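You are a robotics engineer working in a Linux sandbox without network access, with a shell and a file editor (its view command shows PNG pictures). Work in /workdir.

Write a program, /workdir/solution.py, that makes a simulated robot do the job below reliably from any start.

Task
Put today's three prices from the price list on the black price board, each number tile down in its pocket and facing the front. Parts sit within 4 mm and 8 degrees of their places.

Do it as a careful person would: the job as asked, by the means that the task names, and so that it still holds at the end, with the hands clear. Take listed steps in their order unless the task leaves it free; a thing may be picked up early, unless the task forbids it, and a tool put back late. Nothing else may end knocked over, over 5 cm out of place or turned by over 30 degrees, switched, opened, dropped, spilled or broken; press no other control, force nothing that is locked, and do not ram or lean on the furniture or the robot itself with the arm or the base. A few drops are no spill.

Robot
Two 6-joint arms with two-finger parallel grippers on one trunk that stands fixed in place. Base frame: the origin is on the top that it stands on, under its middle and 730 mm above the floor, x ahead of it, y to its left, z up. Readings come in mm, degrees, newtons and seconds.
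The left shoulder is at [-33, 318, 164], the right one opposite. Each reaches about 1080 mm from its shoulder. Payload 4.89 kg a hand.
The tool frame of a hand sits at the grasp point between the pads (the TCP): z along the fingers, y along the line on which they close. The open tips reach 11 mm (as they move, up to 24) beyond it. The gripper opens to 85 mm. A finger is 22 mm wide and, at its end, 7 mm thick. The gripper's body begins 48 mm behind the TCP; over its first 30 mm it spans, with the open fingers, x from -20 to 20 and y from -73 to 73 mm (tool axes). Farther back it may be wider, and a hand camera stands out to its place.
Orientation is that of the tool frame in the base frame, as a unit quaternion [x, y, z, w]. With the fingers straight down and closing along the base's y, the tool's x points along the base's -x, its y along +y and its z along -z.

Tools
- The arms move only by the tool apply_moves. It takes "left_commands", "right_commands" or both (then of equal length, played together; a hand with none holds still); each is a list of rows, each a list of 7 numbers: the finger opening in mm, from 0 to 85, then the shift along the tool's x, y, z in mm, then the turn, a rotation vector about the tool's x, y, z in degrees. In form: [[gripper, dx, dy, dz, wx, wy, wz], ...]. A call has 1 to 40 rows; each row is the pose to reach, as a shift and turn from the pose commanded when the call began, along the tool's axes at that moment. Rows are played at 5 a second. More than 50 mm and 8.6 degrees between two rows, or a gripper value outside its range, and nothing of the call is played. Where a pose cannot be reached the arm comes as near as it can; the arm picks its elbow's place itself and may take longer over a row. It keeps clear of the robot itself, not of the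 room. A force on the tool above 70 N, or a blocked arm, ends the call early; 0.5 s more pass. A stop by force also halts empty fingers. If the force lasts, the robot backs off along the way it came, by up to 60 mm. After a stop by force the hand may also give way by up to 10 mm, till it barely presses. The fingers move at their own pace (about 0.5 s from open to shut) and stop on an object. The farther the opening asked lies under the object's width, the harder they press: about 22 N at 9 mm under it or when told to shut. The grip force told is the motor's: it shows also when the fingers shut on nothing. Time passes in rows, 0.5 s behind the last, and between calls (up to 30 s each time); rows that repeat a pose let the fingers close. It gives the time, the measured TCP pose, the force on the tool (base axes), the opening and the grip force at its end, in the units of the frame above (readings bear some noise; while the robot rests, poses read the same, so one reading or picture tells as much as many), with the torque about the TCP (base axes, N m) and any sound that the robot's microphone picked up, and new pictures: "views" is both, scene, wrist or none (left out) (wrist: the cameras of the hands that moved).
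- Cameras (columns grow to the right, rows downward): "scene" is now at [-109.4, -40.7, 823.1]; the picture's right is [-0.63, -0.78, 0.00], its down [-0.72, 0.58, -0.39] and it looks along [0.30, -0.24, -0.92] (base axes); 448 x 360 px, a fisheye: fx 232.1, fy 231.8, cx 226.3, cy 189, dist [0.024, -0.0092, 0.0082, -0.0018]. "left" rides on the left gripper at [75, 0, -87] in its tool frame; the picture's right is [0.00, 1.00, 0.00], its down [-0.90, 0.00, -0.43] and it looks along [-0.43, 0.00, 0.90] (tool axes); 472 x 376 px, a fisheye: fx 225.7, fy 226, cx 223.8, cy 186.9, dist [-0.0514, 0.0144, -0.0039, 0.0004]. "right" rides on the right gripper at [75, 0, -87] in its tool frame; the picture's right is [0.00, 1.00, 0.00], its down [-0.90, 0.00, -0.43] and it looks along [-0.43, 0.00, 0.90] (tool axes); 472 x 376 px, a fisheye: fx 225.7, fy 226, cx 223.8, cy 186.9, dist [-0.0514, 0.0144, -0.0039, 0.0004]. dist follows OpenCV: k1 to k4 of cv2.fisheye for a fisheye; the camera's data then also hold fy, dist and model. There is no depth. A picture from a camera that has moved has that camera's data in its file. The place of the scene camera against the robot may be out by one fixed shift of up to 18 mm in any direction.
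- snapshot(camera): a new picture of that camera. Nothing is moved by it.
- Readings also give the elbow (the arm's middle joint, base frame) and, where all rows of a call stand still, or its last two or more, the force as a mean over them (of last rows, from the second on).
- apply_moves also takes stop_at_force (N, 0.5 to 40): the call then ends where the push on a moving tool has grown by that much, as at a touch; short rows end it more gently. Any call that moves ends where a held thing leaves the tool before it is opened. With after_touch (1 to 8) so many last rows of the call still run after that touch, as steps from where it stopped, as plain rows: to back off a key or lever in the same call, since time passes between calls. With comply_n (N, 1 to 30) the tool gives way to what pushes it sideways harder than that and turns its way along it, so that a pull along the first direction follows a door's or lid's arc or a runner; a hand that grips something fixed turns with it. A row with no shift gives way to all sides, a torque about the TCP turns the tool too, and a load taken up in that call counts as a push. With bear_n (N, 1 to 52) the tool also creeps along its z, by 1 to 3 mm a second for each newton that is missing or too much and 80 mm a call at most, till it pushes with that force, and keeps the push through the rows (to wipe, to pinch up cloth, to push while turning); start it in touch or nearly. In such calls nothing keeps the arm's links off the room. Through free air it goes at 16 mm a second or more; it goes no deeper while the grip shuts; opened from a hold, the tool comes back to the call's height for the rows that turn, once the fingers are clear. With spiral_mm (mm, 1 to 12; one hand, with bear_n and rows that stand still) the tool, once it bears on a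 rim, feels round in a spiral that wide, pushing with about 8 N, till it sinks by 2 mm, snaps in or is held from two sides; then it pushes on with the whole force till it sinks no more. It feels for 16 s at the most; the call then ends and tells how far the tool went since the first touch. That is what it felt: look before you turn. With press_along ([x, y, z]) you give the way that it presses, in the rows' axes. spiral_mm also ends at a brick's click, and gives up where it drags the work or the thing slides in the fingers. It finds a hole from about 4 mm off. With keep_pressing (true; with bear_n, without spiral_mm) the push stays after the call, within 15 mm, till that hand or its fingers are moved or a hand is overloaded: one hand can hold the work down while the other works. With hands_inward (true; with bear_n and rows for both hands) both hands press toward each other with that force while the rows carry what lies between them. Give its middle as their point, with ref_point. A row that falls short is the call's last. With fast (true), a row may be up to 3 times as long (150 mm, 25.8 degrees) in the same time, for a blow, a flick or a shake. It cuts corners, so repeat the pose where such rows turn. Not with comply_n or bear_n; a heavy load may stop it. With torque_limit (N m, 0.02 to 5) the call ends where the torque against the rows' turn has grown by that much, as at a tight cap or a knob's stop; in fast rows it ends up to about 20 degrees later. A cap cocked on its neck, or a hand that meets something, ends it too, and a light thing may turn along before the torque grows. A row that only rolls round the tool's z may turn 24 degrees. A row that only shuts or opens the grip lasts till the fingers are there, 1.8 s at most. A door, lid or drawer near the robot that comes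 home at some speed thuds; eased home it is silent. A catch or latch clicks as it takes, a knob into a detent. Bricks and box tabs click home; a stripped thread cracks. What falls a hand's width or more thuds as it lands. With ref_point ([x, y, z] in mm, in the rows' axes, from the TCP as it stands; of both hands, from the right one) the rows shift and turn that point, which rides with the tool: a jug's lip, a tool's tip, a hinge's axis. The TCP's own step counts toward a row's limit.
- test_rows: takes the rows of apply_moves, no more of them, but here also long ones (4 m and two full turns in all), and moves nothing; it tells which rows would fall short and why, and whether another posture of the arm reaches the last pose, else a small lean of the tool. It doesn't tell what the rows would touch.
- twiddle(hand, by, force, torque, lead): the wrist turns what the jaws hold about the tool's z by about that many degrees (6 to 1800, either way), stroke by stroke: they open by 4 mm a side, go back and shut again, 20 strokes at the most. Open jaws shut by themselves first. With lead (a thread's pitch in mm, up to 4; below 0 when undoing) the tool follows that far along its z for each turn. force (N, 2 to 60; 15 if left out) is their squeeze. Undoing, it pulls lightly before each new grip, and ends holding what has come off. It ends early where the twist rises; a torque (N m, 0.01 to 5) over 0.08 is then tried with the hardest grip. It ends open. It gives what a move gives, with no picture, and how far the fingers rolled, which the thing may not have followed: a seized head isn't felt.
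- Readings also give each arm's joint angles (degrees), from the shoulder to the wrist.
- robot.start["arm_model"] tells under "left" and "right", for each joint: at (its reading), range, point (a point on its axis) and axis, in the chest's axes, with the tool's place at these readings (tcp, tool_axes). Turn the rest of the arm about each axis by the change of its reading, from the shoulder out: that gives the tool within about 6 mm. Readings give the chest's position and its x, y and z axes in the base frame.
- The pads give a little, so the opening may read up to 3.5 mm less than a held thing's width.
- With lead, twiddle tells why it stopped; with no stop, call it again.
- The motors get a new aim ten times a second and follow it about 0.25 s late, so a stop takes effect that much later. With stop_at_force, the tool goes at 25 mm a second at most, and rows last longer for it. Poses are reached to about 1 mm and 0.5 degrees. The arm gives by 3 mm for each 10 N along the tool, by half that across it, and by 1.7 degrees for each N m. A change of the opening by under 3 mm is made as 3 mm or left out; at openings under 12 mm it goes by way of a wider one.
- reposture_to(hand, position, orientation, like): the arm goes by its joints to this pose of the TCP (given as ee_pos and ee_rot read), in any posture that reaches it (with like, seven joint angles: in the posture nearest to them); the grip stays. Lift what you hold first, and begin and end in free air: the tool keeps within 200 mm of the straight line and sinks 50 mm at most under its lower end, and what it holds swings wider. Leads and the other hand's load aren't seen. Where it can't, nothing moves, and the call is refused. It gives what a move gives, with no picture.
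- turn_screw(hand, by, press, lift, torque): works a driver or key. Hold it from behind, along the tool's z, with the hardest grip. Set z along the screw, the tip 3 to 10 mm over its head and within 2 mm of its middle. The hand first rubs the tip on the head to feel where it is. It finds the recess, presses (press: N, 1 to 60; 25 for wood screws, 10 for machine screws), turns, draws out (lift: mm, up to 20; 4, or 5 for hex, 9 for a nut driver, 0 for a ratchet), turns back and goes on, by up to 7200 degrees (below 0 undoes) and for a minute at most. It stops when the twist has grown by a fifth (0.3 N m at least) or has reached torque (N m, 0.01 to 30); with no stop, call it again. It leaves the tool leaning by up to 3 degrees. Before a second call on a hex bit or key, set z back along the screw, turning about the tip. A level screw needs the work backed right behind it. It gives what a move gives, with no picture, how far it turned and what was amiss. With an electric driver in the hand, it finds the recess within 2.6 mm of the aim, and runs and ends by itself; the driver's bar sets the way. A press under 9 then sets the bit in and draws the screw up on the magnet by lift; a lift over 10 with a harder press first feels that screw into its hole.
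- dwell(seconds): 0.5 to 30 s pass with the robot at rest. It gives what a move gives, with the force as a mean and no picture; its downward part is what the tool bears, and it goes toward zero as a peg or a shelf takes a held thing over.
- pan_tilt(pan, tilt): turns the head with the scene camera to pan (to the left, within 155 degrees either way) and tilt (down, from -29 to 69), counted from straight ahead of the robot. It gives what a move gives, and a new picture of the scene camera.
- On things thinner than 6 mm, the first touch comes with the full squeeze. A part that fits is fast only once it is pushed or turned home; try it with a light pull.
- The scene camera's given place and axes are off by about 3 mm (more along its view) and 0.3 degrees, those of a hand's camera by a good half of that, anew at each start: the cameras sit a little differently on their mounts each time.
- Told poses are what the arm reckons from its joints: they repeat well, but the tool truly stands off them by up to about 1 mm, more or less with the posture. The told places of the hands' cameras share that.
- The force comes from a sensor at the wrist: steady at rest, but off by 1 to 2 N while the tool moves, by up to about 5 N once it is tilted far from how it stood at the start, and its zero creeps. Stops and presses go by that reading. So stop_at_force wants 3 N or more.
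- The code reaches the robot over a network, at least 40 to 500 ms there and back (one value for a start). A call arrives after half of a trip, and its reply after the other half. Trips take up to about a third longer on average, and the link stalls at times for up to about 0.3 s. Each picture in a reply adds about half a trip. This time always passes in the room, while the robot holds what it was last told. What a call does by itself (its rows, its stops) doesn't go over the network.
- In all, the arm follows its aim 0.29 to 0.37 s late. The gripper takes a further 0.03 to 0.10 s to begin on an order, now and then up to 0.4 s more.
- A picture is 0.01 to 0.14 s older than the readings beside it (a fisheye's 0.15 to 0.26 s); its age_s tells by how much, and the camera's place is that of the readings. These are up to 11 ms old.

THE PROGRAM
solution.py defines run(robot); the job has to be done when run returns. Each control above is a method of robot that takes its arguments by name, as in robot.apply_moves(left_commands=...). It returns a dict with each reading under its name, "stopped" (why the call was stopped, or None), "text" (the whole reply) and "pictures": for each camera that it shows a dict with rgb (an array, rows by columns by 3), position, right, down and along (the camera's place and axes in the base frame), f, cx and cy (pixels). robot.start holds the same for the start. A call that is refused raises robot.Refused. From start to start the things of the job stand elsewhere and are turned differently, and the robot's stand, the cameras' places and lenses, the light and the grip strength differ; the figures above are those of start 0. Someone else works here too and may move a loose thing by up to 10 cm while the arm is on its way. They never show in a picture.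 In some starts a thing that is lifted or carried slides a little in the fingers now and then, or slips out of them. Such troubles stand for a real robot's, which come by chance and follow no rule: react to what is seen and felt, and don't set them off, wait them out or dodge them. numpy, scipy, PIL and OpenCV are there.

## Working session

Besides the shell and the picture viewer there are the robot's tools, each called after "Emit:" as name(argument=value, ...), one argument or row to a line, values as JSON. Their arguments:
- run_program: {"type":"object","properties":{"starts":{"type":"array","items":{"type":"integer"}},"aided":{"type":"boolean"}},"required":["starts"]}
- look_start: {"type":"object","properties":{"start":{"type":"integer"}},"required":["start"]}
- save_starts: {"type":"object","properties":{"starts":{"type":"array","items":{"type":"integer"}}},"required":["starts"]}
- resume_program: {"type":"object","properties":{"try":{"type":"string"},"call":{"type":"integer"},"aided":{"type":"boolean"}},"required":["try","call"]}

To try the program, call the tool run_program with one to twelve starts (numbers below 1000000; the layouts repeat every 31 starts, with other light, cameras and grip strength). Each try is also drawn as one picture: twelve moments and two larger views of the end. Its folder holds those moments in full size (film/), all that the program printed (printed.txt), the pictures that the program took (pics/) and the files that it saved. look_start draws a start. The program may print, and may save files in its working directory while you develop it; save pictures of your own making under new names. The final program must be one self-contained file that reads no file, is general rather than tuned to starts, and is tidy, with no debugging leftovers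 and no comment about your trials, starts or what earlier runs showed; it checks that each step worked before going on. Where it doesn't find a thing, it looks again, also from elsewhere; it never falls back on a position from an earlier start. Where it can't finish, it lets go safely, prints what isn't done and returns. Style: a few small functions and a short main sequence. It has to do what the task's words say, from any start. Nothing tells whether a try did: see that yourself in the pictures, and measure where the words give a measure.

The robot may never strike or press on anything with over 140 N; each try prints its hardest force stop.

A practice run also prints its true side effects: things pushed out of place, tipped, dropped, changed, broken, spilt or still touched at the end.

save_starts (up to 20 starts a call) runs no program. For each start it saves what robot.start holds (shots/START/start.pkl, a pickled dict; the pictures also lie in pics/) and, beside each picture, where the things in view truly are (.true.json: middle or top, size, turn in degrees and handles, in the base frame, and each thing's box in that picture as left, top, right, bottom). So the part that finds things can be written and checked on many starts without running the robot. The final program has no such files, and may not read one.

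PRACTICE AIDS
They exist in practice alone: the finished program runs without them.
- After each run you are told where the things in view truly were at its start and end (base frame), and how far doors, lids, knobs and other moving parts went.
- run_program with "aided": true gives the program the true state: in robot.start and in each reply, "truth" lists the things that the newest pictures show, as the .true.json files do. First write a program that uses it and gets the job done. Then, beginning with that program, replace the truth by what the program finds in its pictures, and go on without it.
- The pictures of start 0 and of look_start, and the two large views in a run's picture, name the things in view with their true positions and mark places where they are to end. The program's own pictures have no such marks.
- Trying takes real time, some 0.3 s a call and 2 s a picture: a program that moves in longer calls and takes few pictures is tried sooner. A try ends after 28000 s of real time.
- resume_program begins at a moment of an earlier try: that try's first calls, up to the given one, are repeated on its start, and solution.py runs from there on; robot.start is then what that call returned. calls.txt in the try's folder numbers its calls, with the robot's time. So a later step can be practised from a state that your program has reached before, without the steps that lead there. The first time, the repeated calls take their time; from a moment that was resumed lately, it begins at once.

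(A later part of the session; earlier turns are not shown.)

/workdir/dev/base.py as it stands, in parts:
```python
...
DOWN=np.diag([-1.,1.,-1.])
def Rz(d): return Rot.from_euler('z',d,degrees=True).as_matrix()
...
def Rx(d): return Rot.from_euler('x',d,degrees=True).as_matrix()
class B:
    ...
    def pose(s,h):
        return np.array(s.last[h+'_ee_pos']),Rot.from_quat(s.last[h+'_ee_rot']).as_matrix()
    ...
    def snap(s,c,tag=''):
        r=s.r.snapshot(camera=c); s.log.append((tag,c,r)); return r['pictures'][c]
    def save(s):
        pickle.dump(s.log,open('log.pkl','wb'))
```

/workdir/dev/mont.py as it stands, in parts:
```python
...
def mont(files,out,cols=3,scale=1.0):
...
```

View /workdir/view/a.png

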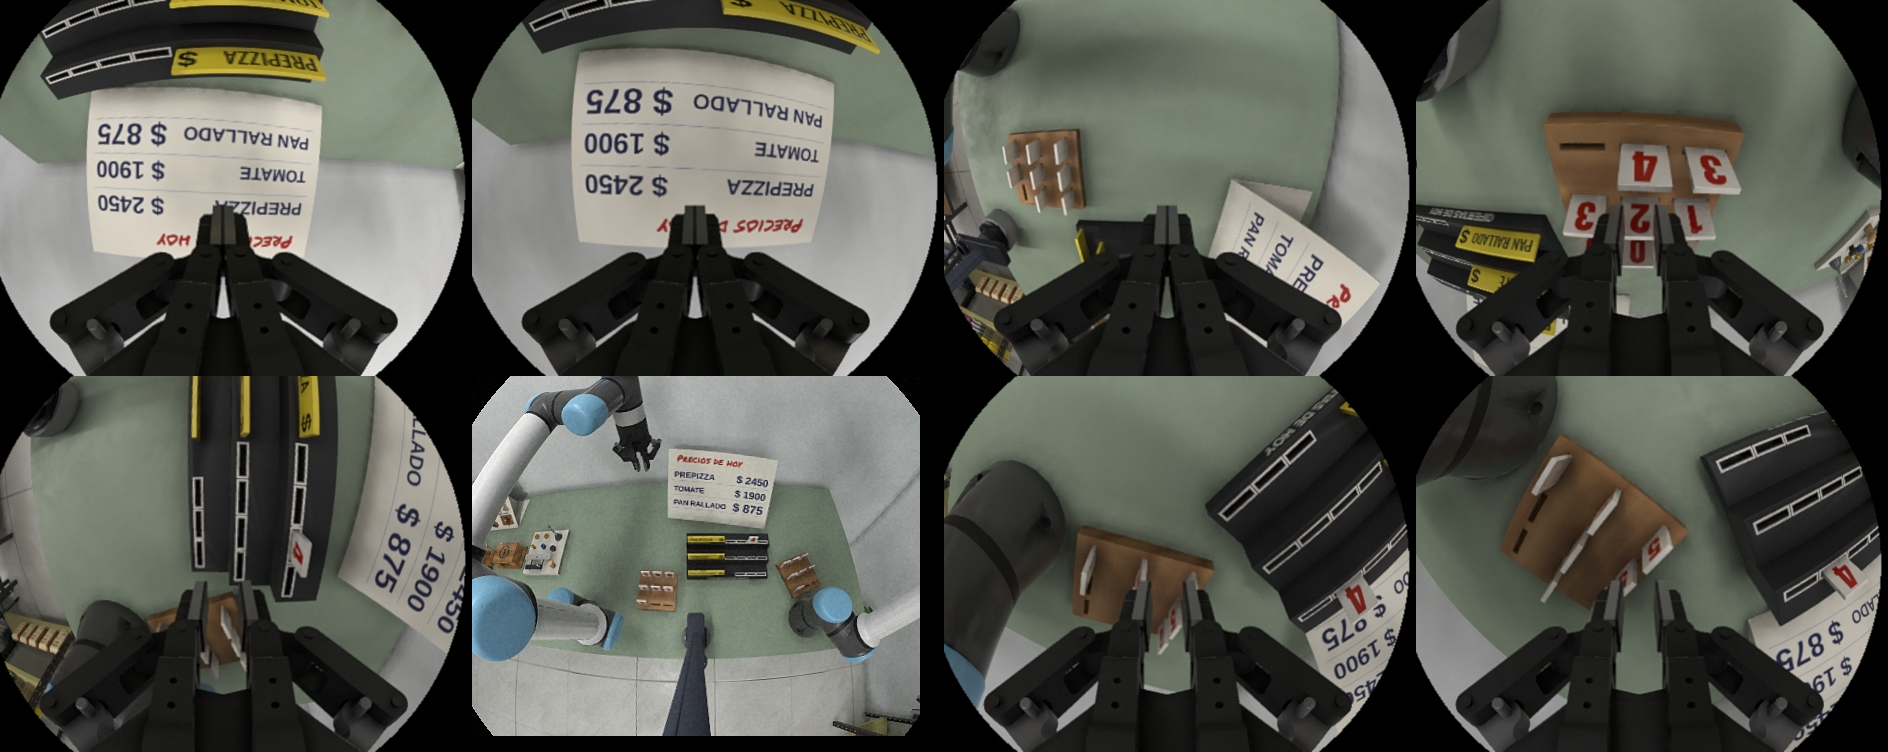

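```bash
cd /workdir; ls; ls dev runs view | head -100; cat dev/base.py dev/cam.py dev/truth.py dev/H.py dev/mont.py
```

```text
dev
pics
runs
shots
solution.py
start0
view
dev:
H.py
base.py
cam.py
mont.py
showreach.py
truth.py

runs:
002_start1
004_start0
005_start0
006_start0
007_start0
008_start1
008_start10
008_start12
008_start13
008_start2
008_start3
008_start4
008_start5
008_start6
008_start7
008_start8
008_start9
009_start0

view:
a.png
b.png
c.png
import numpy as np, pickle, cv2
from scipy.spatial.transform import Rotation as Rot
DOWN=np.diag([-1.,1.,-1.])
def Rz(d): return Rot.from_euler('z',d,degrees=True).as_matrix()
def Ry(d): return Rot.from_euler('y',d,degrees=True).as_matrix()
def Rx(d): return Rot.from_euler('x',d,degrees=True).as_matrix()
class B:
    def __init__(s,robot):
        s.r=robot; s.last=robot.start; s.grip={'left':85.,'right':85.}; s.log=[]
    def pose(s,h):
        return np.array(s.last[h+'_ee_pos']),Rot.from_quat(s.last[h+'_ee_rot']).as_matrix()
    def rows(s,h,p,R,g=None,step=45,ang=8,n=None):
        p0,R0=s.pose(h)
        if g is not None: s.grip[h]=g
        d=R0.T@(np.array(p,float)-p0); w=Rot.from_matrix(R0.T@R).as_rotvec(degrees=True)
        n=n or int(max(1,np.ceil(np.linalg.norm(d)/step),np.ceil(np.linalg.norm(w)/ang)))
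        return [[s.grip[h],*map(float,d*k/n),*map(float,w*k/n)] for k in range(1,n+1)]
    def go(s,h,p,R,g=None,hold=2,step=45,ang=8,**kw):
        rows=s.rows(h,p,R,g,step,ang); rows+= [rows[-1]]*hold
        s.last=s.r.apply_moves(**{h+'_commands':rows},**kw)
        q,Q=s.pose(h)
        print('go',h,np.round(p,1),'err',np.round(q-p,1),np.round(Rot.from_matrix(Q@R.T).as_rotvec(degrees=True),2),'stop',s.last['stopped'],'F',s.last[h+'_wrist_force'],'open',s.last[h+'_opening'],s.last[h+'_grasp_force'],'j',s.last[h+'_joint angles'],'t',s.last['t'])
        return s.last
    def snap(s,c,tag=''):
        r=s.r.snapshot(camera=c); s.log.append((tag,c,r)); return r['pictures'][c]
    def save(s):
        pickle.dump(s.log,open('log.pkl','wb'))
import numpy as np, cv2
def axes(c): return np.array([c['right'],c['down'],c['along']],float)
def project(c,P):
    q=(np.asarray(P,float)-c['position'])@axes(c).T
    r=np.hypot(q[...,0],q[...,1])+1e-9; th=np.arctan2(r,q[...,2]); k=c['dist']
    d=th*(1+th**2*(k[0]+th**2*(k[1]+th**2*(k[2]+th**2*k[3]))))/r
    return np.stack([c['f']*q[...,0]*d+c['cx'],c['fy']*q[...,1]*d+c['cy']],-1)
def rays(c,uv):
    uv=np.asarray(uv,float); x=(uv[...,0]-c['cx'])/c['f']; y=(uv[...,1]-c['cy'])/c['fy']
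    d=np.hypot(x,y)+1e-9; th=d.copy(); k=c['dist']
    for _ in range(12): th=d/(1+th**2*(k[0]+th**2*(k[1]+th**2*(k[2]+th**2*k[3]))))
    s=np.sin(th)/d
    return np.stack([x*s,y*s,np.cos(th)],-1)@axes(c)
def sample(c,P,img=None):
    uv=project(c,P).astype(np.float32)
    return cv2.remap(c['rgb'] if img is None else img,uv[...,0],uv[...,1],cv2.INTER_CUBIC)
def ortho(c,x0,x1,y0,y1,z,res):
    X,Y=np.meshgrid(np.arange(x1,x0,-res),np.arange(y1,y0,-res),indexing='ij')
    return sample(c,np.stack([X,Y,np.full_like(X,z)],-1))
import json,glob,pickle,numpy as np
def things(s):
    th={}
    for f in glob.glob(f'/workdir/shots/{s}/pics/*.true.json'):
        for t in json.load(open(f))['things']:
            th[(t['name'],tuple(t['centre']))]=t
    return list(th.values())
def start(s): return pickle.load(open(f'/workdir/shots/{s}/start.pkl','rb'))
H=[[[178.0, 144.0, -3.0], [237.0, -412.0, 20.0]], [[382.0, 136.0, -10.0], [326.0, -370.0, 0.0]], [[269.0, 45.0, -38.0], [312.0, -521.0, -30.0]], [[310.0, 88.0, -3.0], [273.0, -464.0, -6.0]], [[270.0, 136.0, 18.0], [254.0, -365.0, 7.0]], [[339.0, 76.0, 8.0], [322.0, -490.0, 9.0]], [[286.0, 67.0, 37.0], [273.0, -457.0, 2.0]], [[372.0, 122.0, -1.0], [311.0, -425.0, 17.0]], [[195.0, 169.0, -21.0], [266.0, -378.0, -21.0]], [[363.0, 163.0, -5.0], [350.0, -399.0, 11.0]], [[227.0, 73.0, -8.0], [253.0, -520.0, 11.0]], [[85.0, 218.0, -9.0], [236.0, -364.0, 26.0]], [[304.0, 51.0, -33.0], [384.0, -522.0, 6.0]], [[312.0, 75.0, -22.0], [294.0, -431.0, -28.0]], [[325.0, 138.0, 0.0], [287.0, -396.0, 22.0]], [[393.0, 170.0, -8.0], [240.0, -382.0, -31.0]], [[355.0, 164.0, 11.0], [334.0, -391.0, -15.0]], [[278.0, 73.0, 34.0], [279.0, -506.0, -9.0]], [[327.0, 108.0, -29.0], [371.0, -465.0, -13.0]], [[109.0, 211.0, -33.0], [236.0, -324.0, 11.0]], [[351.0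, 22.0, 12.0], [241.0, -529.0, -11.0]], [[371.0, 166.0, 9.0], [276.0, -411.0, -28.0]], [[262.0, 69.0, -3.0], [292.0, -492.0, 30.0]], [[228.0, 112.0, 3.0], [273.0, -453.0, -17.0]], [[254.0, 17.0, 28.0], [305.0, -570.0, 2.0]], [[239.0, 69.0, -23.0], [330.0, -516.0, 7.0]], [[208.0, 67.0, -9.0], [361.0, -433.0, -10.0]], [[151.0, 170.0, -19.0], [287.0, -299.0, -4.0]], [[164.0, 123.0, -30.0], [276.0, -410.0, -25.0]], [[190.0, 45.0, -27.0], [227.0, -507.0, 3.0]], [[308.0, 62.0, 31.0], [271.0, -481.0, 29.0]]]
import sys,cv2,numpy as np
def mont(files,out,cols=3,scale=1.0):
    ims=[cv2.imread(f) if isinstance(f,str) else f for f in files]
    ims=[cv2.resize(i,None,fx=scale,fy=scale,interpolation=cv2.INTER_CUBIC) for i in ims]
    h=max(i.shape[0] for i in ims); w=max(i.shape[1] for i in ims)
    rows=(len(ims)+cols-1)//cols
    M=np.zeros((rows*h,cols*w,3),np.uint8)
    for k,i in enumerate(ims):
        M[k//cols*h:k//cols*h+i.shape[0],k%cols*w:k%cols*w+i.shape[1]]=i
    cv2.imwrite(out,M)
if __name__=='__main__':
    mont(sys.argv[4:],sys.argv[1],int(sys.argv[2]),float(sys.argv[3]))
```

```bash
cd /workdir; cat solution.py; python3 -c "
import json
d=json.load(open('shots/0/pics/000_scene.true.json'))
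print(json.dumps(d)[:3000])
"; ls shots/0 shots/0/pics
```

```text
import numpy as np, pickle, cv2
from scipy.spatial.transform import Rotation as Rot
DOWN=np.diag([-1.,1.,-1.])
def Rz(d): return Rot.from_euler('z',d,degrees=True).as_matrix()
def Ry(d): return Rot.from_euler('y',d,degrees=True).as_matrix()
def Rx(d): return Rot.from_euler('x',d,degrees=True).as_matrix()
class B:
    def __init__(s,robot):
        s.r=robot; s.last=robot.start; s.grip={'left':85.,'right':85.}; s.log=[]
    def pose(s,h):
        return np.array(s.last[h+'_ee_pos']),Rot.from_quat(s.last[h+'_ee_rot']).as_matrix()
    def rows(s,h,p,R,g=None,step=45,ang=8,n=None):
        p0,R0=s.pose(h)
        if g is not None: s.grip[h]=g
        d=R0.T@(np.array(p,float)-p0); w=Rot.from_matrix(R0.T@R).as_rotvec(degrees=True)
        n=n or int(max(1,np.ceil(np.linalg.norm(d)/step),np.ceil(np.linalg.norm(w)/ang)))
        return [[s.grip[h],*map(float,d*k/n),*map(float,w*k/n)] for k in range(1,n+1)]
    def go(s,h,p,R,g=None,hold=2,step=45,ang=8,**kw):
        rows=s.rows(h,p,R,g,step,ang); rows+= [rows[-1]]*hold
        s.last=s.r.apply_moves(**{h+'_commands':rows},**kw)
        q,Q=s.pose(h)
        print('go',h,np.round(p,1),'err',np.round(q-p,1),np.round(Rot.from_matrix(Q@R.T).as_rotvec(degrees=True),2),'stop',s.last['stopped'],'F',s.last[h+'_wrist_force'],'open',s.last[h+'_opening'],s.last[h+'_grasp_force'],'j',s.last[h+'_joint angles'],'t',s.last['t'])
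        return s.last
    def snap(s,c,tag=''):
        r=s.r.snapshot(camera=c); s.log.append((tag,c,r)); return r['pictures'][c]
    def save(s):
        pickle.dump(s.log,open('log.pkl','wb'))
import io,contextlib
def face(c,yaw,lean,z):
    R=Rz(yaw)@Rx(-lean)@Rz(-90)@DOWN
    return np.array([c[0],c[1],z-11.])-13*R[:,2],R
def run(robot):
    b=B(robot); L='left'; up=np.array([0,0,1.]); out=[]; P=lambda *a:out.append(' '.join(map(str,a)))
    def go(*a,**k):
        with contextlib.redirect_stdout(io.StringIO()): return b.go(*a,**k)
    def rel(rows,**k):
        b.last=robot.apply_moves(left_commands=[[b.grip[L],*map(float,r),0,0,0] for r in rows],**k); return b.last
    R=Rz(-90)@DOWN
    go(L,(330,-60,260),Ry(-45)@DOWN,g=0); b.snap(L,'list')
    go(L,(380,-120,260),Ry(-50)@DOWN,g=0); b.snap(L,'list')
    go(L,(400,200,260),R,g=0); b.snap(L,'list')
    go(L,(400,330,60),R,g=0)
    for g in (0,18,32,44,62):
        go(L,(400,330,32),R,g=g,hold=4)
        r=go(L,(400,330,10),R,step=2,stop_at_force=4); P('tip',g,r['left_ee_pos'],r['left_wrist_force'],r['stopped'] and r['stopped'][:20])
    go(L,(400,330,200),R,g=18)
    # repeatability with the commanded pose tracked
    p0,R0=b.pose(L); cum=np.zeros(3); rng=np.random.default_rng(0)
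    for k in range(14):
        d=rng.normal(size=3)*(20 if k<6 else .6); d=np.clip(d,-28,28); cum+=d
        rel([d]*3); P('rep',d.round(1),(R0.T@(b.pose(L)[0]-p0)-cum).round(2),Rot.from_matrix(R0.T@b.pose(L)[1]).as_rotvec(degrees=True).round(2))
    go(L,(150,144,160),Ry(-15)@DOWN); go(L,(130,144,90),Ry(-20)@DOWN); b.snap(L,'digits')
    go(L,(178,144,200),R)
    p,R=face((123,147),-3,0,57)
    go(L,p+150*up,R,g=18); go(L,p+35*up,R); go(L,p,R,stop_at_force=8); go(L,p,R,g=0,hold=4); go(L,p+150*up,R)
    q,Q=face((337.75,-206.8),0.3,0,92+50)
    go(L,q+70*up,Q); 
    for ax in (0,1):
        for o in (-2.5,-2,-1.5,-1,-.5,0,.5,1,1.5,2,2.5):
            d=np.zeros(3); d[ax]=o
            go(L,q+d+9*up,Q); r=go(L,q+d-7*up,Q,step=2,hold=0,stop_at_force=4)
            P('peck',ax,o,(b.pose(L)[0]-q).round(1),r['left_wrist_force'],r['stopped'] and r['stopped'][:20])
    go(L,q+9*up,Q); go(L,q-20*up,Q,step=2,stop_at_force=4); go(L,*b.pose(L),g=18,hold=3); go(L,q+60*up,Q)
    go(L,q+60*up+[-70,0,0],Q); b.snap(L,'verify')
    go(L,(420,150,400),DOWN)
    # right arm back, then the right holder's digits
    h='right'
    for deg,rad,z in ((0,270,600),(110,None,None),(120,None,None)):
        p0,R0=b.pose(h); n=int(np.ceil(abs(deg)/6)) or 10; base=np.array([60,-420.,0]); v=p0-base; r0=np.hypot(*v[:2]); rows=[]
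        for k in range(1,n+1):
            f=k/n; u=v.copy()
            if rad: u[:2]*=1+(rad/r0-1)*f; u[2]+=(z-v[2])*f
            rows.append([15,*map(float,R0.T@(base+Rz(deg*f)@u-p0)),0,0,-deg*f])
        b.last=robot.apply_moves(right_commands=rows+rows[-1:]*2)
    P(b.last['right_joint angles'],b.last['right_ee_pos'],b.last['right_ee_rot'])
    r=robot.pan_tilt(pan=0,tilt=66); b.log.append(('scene','scene',r))
    go(L,(250,-200,250),Rz(-45)@DOWN)
    go(L,(200,-300,130),Rz(-50)@Ry(-15)@DOWN); b.snap(L,'digits')
    go(L,(260,-360,130),Rz(-30)@Ry(-5)@DOWN); b.snap(L,'digits')
    go(L,(250,-200,250),Rz(-45)@DOWN)
    b.save(); open('out.txt','w').write('\n'.join(out))
{"time_s": 0.0, "things": [{"name": "number two tile", "centre": [178.0, 144.0, 32.0], "size": [32.0, 5.0, 50.0], "yaw": -93.0, "tilt": 0, "foot_top_z": [7.0, 57.0], "box": [129, 246, 141, 255]}, {"name": "number four tile", "centre": [123.0, 147.0, 32.0], "size": [32.0, 5.0, 50.0], "yaw": -93.0, "tilt": 0, "foot_top_z": [7.0, 57.0], "box": [136, 260, 149, 268]}, {"name": "number five tile", "centre": [273.0, -351.0, 32.0], "size": [32.0, 5.0, 50.0], "yaw": -70.0, "tilt": 0, "foot_top_z": [7.0, 57.0]}, {"name": "number zero tile", "centre": [235.0, 187.0, 32.0], "size": [32.0, 5.0, 50.0], "yaw": -93.0, "tilt": 0, "foot_top_z": [7.0, 57.0], "box": [112, 241, 125, 250]}, {"name": "number one tile", "centre": [180.0, 189.0, 32.0], "size": [32.0, 5.0, 50.0], "yaw": -93.0, "tilt": 0, "foot_top_z": [7.0, 57.0], "box": [119, 253, 132, 261]}, {"name": "number nine tile", "centre": [170.0, -389.0, 32.0], "size": [32.0, 5.0, 50.0], "yaw": -70.0, "tilt": 0, "foot_top_z": [7.0, 57.0]}, {"name": "number zero tile", "centre": [233.0, 142.0, 32.0], "size": [32.0, 5.0, 50.0], "yaw": -93.0, "tilt": 0, "foot_top_z": [7.0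, 57.0], "box": [123, 235, 134, 242]}, {"name": "number zero tile", "centre": [231.0, 97.0, 32.0], "size": [32.0, 5.0, 50.0], "yaw": -93.0, "tilt": 0, "foot_top_z": [7.0, 57.0], "box": [132, 227, 143, 236]}, {"name": "number eight tile", "centre": [252.0, -454.0, 32.0], "size": [32.0, 5.0, 50.0], "yaw": -70.0, "tilt": 0, "foot_top_z": [7.0, 57.0]}, {"name": "number seven tile", "centre": [237.0, -412.0, 32.0], "size": [32.0, 5.0, 50.0], "yaw": -70.0, "tilt": 0, "foot_top_z": [7.0, 57.0]}, {"name": "number five tile", "centre": [288.0, -393.0, 32.0], "size": [32.0, 5.0, 50.0], "yaw": -70.0, "tilt": 0, "foot_top_z": [7.0, 57.0]}, {"name": "price list", "centre": [578.0, -98.0, 133.0], "size": [420.0, 193.0, 265.0], "yaw": -98.0, "tilt": 0, "foot_top_z": [0.0, 265.0], "box": [69, 73, 193, 185]}, {"name": "number three tile", "centre": [176.0, 99.0, 32.0], "size": [32.0, 5.0, 50.0], "yaw": -93.0, "tilt": 0, "foot_top_z": [7.0, 57.0], "box": [139, 240, 151, 248]}, {"name": "tile holder", "centre": [178.0, 144.0, 9.0], "size": [144.0, 150.0, 18.0], "yaw": -93.0, "tilt": 0, "foot_top_z": [0.0, 18.0], "box": [112, 224, 166, 282]}]}
shots/0:
pics
start.pkl

shots/0/pics:
000_left.json
000_left.png
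000_left.true.json
000_right.json
000_right.png
000_right.true.json
000_scene.json
000_scene.png
000_scene.true.json
```

View /workdir/start0/pics/000_scene.png

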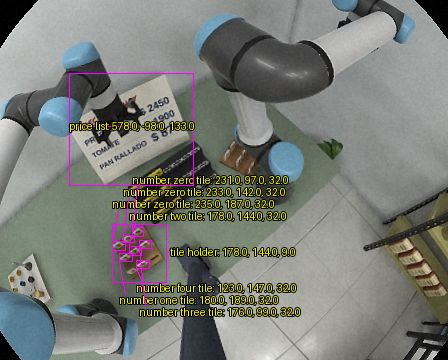

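```bash
cd /workdir; python3 - <<'E'
import pickle,cv2,sys
sys.path.insert(0,'dev')
from mont import mont
ims=[]
for f in ['runs/009_start0/log.pkl','runs/007_start0/log.pkl','runs/004_start0/log.pkl']:
    L=pickle.load(open(f,'rb'))
    print(f,[(t,c) for t,c,r in L])
L=pickle.load(open('runs/009_start0/log.pkl','rb'))
mont([r['pictures'][c]['rgb'][...,::-1].copy() for t,c,r in L],'view/a.png',3,1.0)
L=pickle.load(open('runs/007_start0/log.pkl','rb'))
mont([r['pictures'][c]['rgb'][...,::-1].copy() for t,c,r in L],'view/b.png',4,1.0)
E
```

```text
runs/009_start0/log.pkl [('list', 'left'), ('list', 'left'), ('list', 'left'), ('digits', 'left'), ('verify', 'left'), ('scene', 'scene'), ('digits', 'left'), ('digits', 'left')]
runs/007_start0/log.pkl [('', 'left'), ('', 'left'), ('', 'left'), ('', 'left'), ('', 'left'), ('', 'left'), ('', 'left'), ('', 'left'), ('', 'left'), ('', 'left'), ('', 'left'), ('', 'left'), ('', 'left'), ('', 'left')]
runs/004_start0/log.pkl [('', 'left'), ('', 'left'), ('', 'left'), ('', 'left'), ('', 'left'), ('', 'left'), ('', 'left'), ('', 'left'), ('', 'left'), ('', 'left'), ('', 'left')]
```

View /workdir/view/a.png

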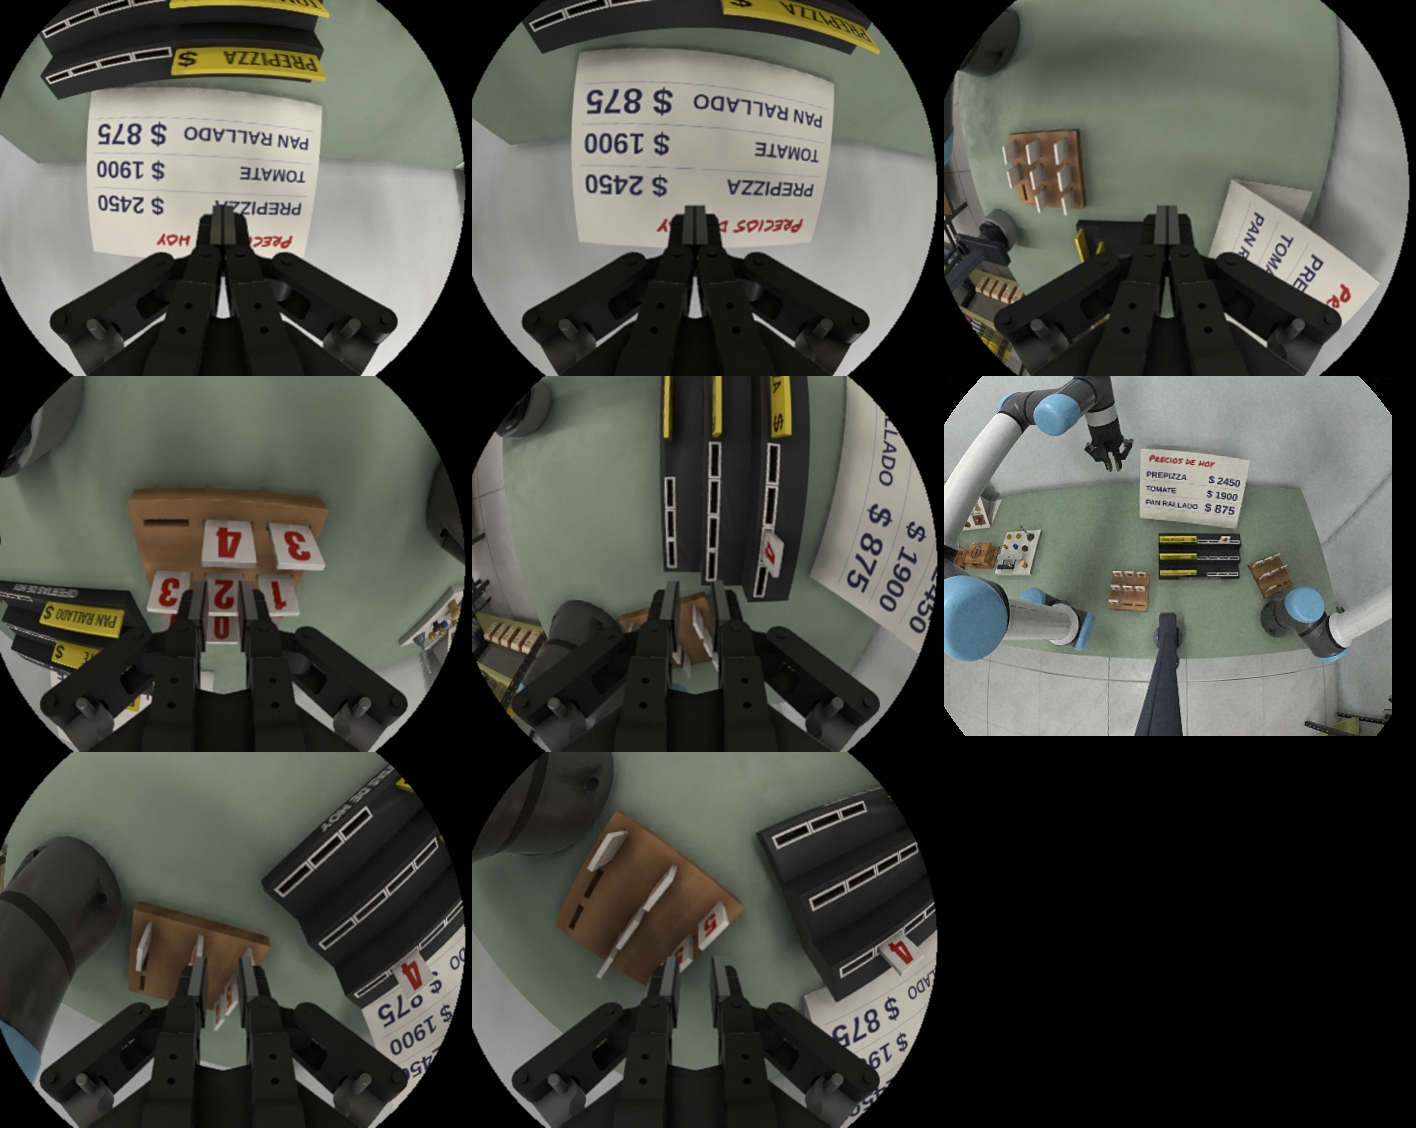

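View /workdir/view/b.png

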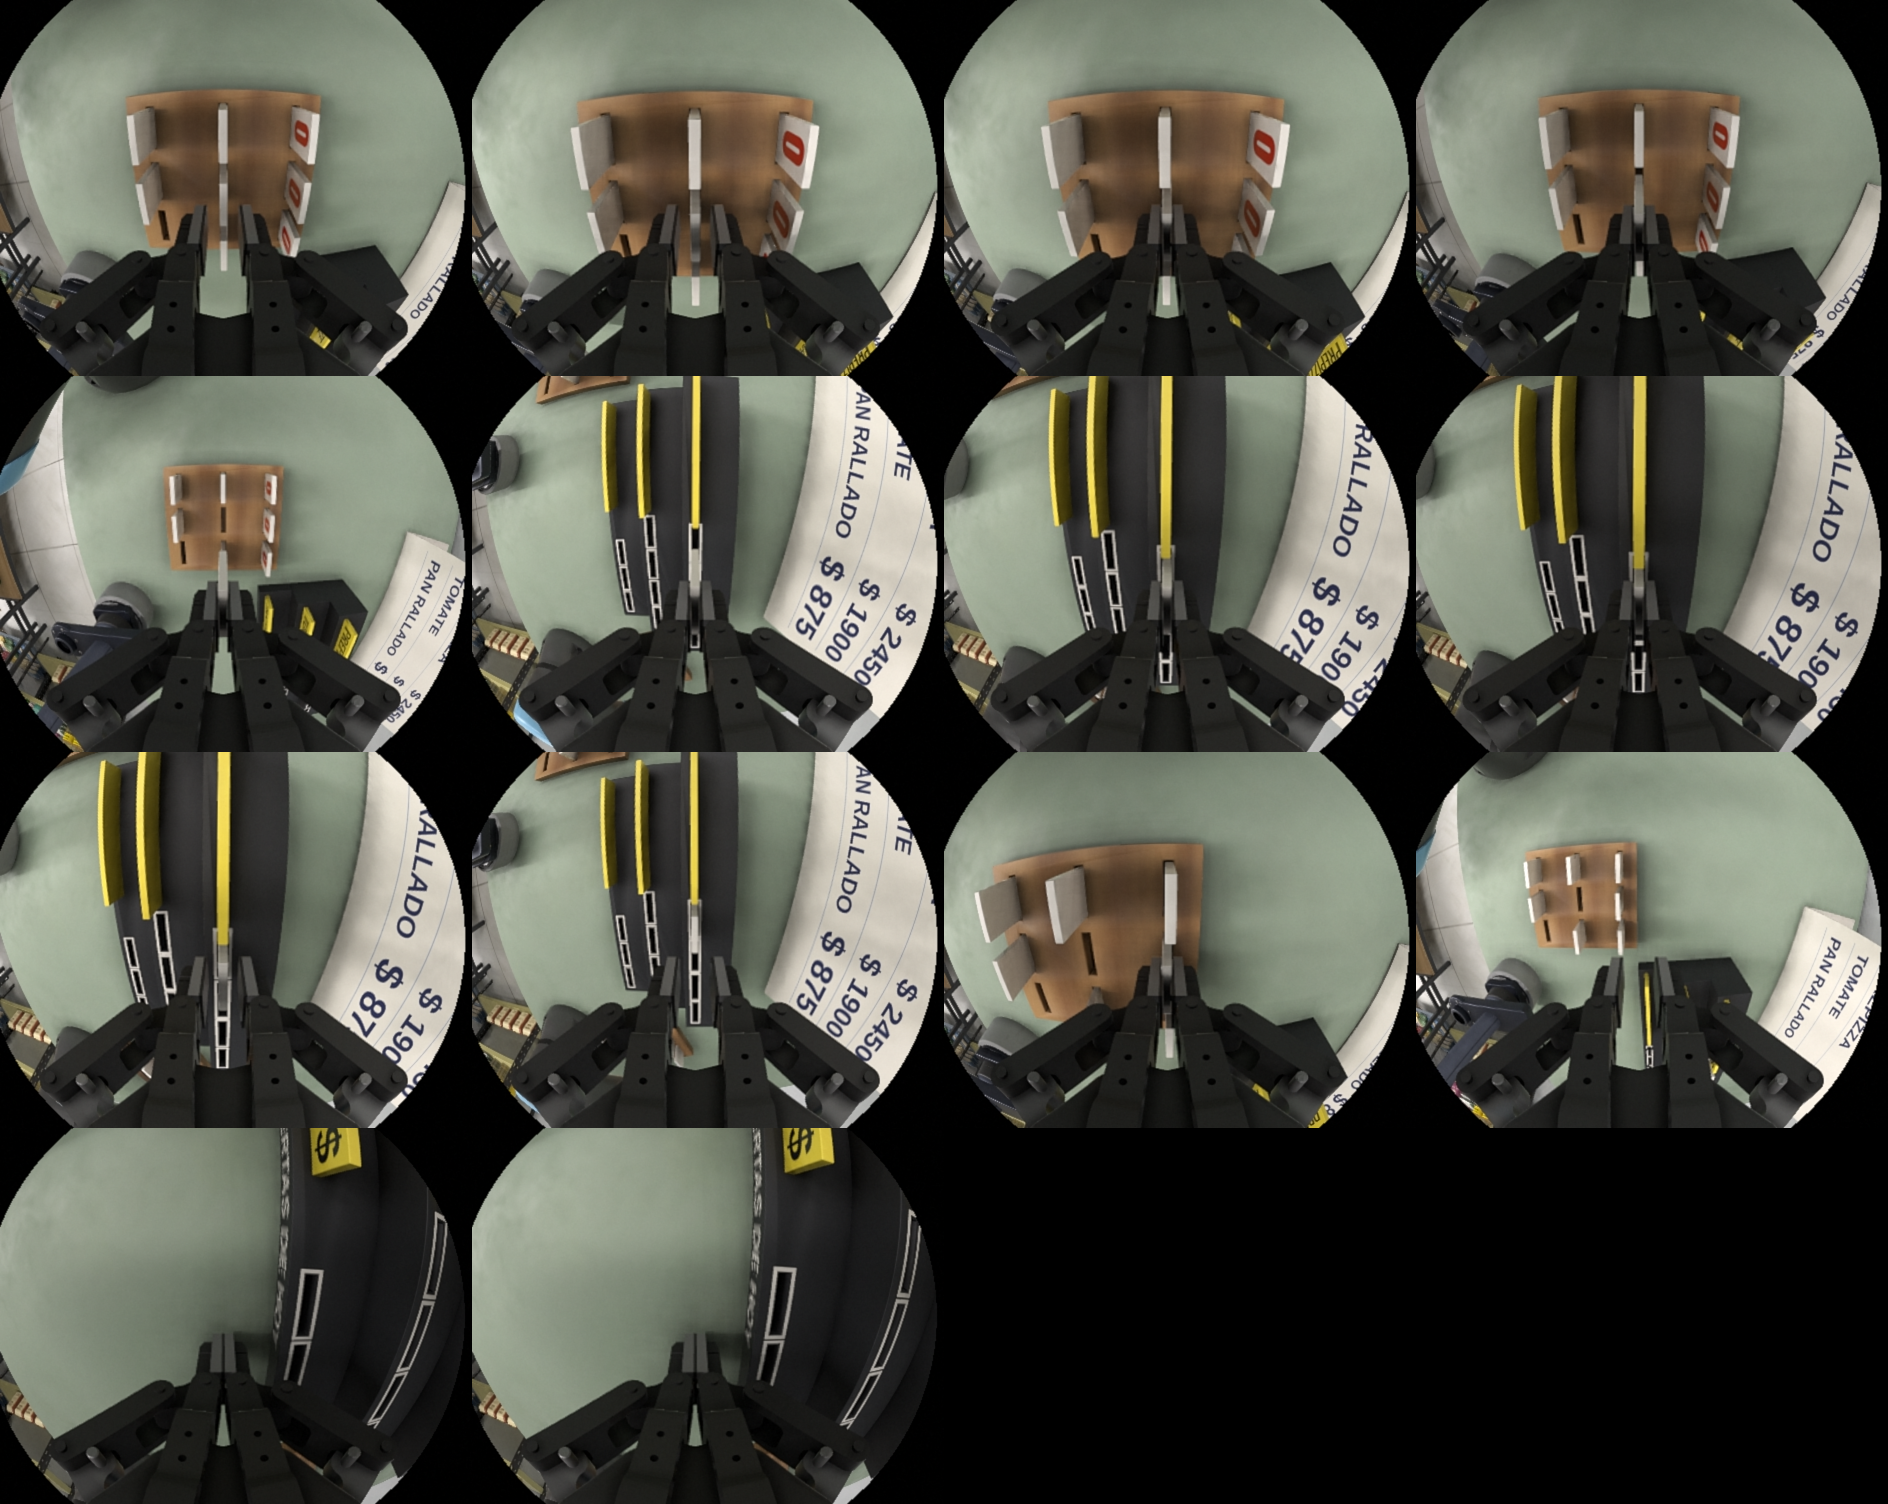

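```bash
cd /workdir; cat dev/base.py > solution.py; cat >> solution.py <<'E'
import io,contextlib
def face(c,yaw,lean,z):
    R=Rz(yaw)@Rx(-lean)@Rz(-90)@DOWN
    return np.array([c[0],c[1],z-11.])-13*R[:,2],R
def run(robot):
    b=B(robot); L='left'; up=np.array([0,0,1.]); out=[]; P=lambda *a:out.append(' '.join(map(str,a)))
    def go(*a,**k):
        with contextlib.redirect_stdout(io.StringIO()): return b.go(*a,**k)
    R=Rz(-90)@DOWN
    go(L,(178,144,250),R,g=18)
    p,R=face((123,147),-3,0,57)
    go(L,p+150*up,R,g=18); go(L,p+35*up,R); go(L,p,R,stop_at_force=8); go(L,p,R,g=0,hold=4); go(L,p+150*up,R)
    q,Q=face((337.75,-207.5),0.3,0,92+50)
    go(L,q+70*up,Q)
    for dx,dy in ((0,0),(0,1.5),(1.5,0),(-1.5,-1.5),(2,2),(-2,1),(0,-2.5),(-3,0),(1,-1),(.7,0),(-.7,0),(1.1,0),(-1.1,0),(3,-2)):
        d=np.array([dx,dy,0.])
        go(L,q+d+9*up,Q); r=go(L,q+d-7*up,Q,step=2,hold=0,stop_at_force=4)
        P('peck',dx,dy,(b.pose(L)[0]-q).round(1),r['left_wrist_force'],r['left_moment'],r['stopped'] and r['stopped'][:20],r['t'])
        r=b.last=robot.apply_moves(left_commands=[[0,0,0,0,0,0,0]]*5,bear_n=8,spiral_mm=4)
        P('  spiral',(b.pose(L)[0]-q).round(1),r['left_wrist_force'],r['left_moment'],r['stopped'],r['t'],r['text'].split('\n')[0][:400])
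        pp,RR=b.pose(L)
        go(L,pp+20*up,RR)
        b.snap(L)
    P(r['text'])
    go(L,q+9*up,Q); go(L,q-20*up,Q,step=2,stop_at_force=4); go(L,*b.pose(L),g=18,hold=3); go(L,q+60*up,Q)
    b.save(); open('out.txt','w').write('\n'.join(out))
E
```

```text
(no output)
```

Emit:
run_program(
  starts=[0],
  aided=true,
)

```text
start 0: the program ran to its end; ended at 191 s after 81 calls; force stops 0; side effects: none; picture: runs/010_start0/film.png
truly, at the start (base frame, mm): number two tile middle [178.0, 144.0, 32.0], turned -93.0 degrees; number four tile middle [123.0, 147.0, 32.0], turned -93.0 degrees; number five tile middle [273.0, -351.0, 32.0], turned -70.0 degrees; number zero tile middle [235.0, 187.0, 32.0], turned -93.0 degrees; number one tile middle [180.0, 189.0, 32.0], turned -93.0 degrees; number nine tile middle [170.0, -389.0, 32.0], turned -70.0 degrees; number zero tile middle [233.0, 142.0, 32.0], turned -93.0 degrees; number zero tile middle [231.0, 97.0, 32.0], turned -93.0 degrees; number eight tile middle [252.0, -454.0, 32.0], turned -70.0 degrees; number seven tile middle [237.0, -412.0, 32.0], turned -70.0 degrees; number five tile middle [288.0, -393.0, 32.0], turned -70.0 degrees; price list middle [578.0, -98.0, 133.0], turned -98.0 degrees; number three tile middle [176.0, 99.0, 32.0], turned -93.0 degrees; tile holder middle [178.0, 144.0, 9.0], turned -93.0 degrees
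truly, at the end (base frame, mm): number two tile middle [178.0, 144.0, 32.0], turned -93.0 degrees; number four tile middle [337.0, -208.0, 105.0], turned -90.0 degrees; number five tile middle [273.0, -351.0, 32.0], turned -70.0 degrees; number zero tile middle [235.0, 187.0, 32.0], turned -93.0 degrees; number one tile middle [180.0, 189.0, 32.0], turned -93.0 degrees; number nine tile middle [170.0, -389.0, 32.0], turned -70.0 degrees; number zero tile middle [233.0, 142.0, 32.0], turned -93.0 degrees; number zero tile middle [230.0, 97.0, 32.0], turned -93.0 degrees; number eight tile middle [252.0, -454.0, 32.0], turned -70.0 degrees; number seven tile middle [237.0, -412.0, 32.0], turned -70.0 degrees; number five tile middle [288.0, -393.0, 32.0], turned -70.0 degrees; price list middle [578.0, -98.0, 133.0], turned -98.0 degrees; number six tile middle [304.0, -435.0, 32.0], turned -70.0 degrees; tile holder middle [237.0, -412.0, 9.0], turned -70.0 degrees; number three tile middle [175.0, 99.0, 32.0], turned -93.0 degrees; tile holder middle [178.0, 144.0, 9.0], turned -93.0 degrees
```

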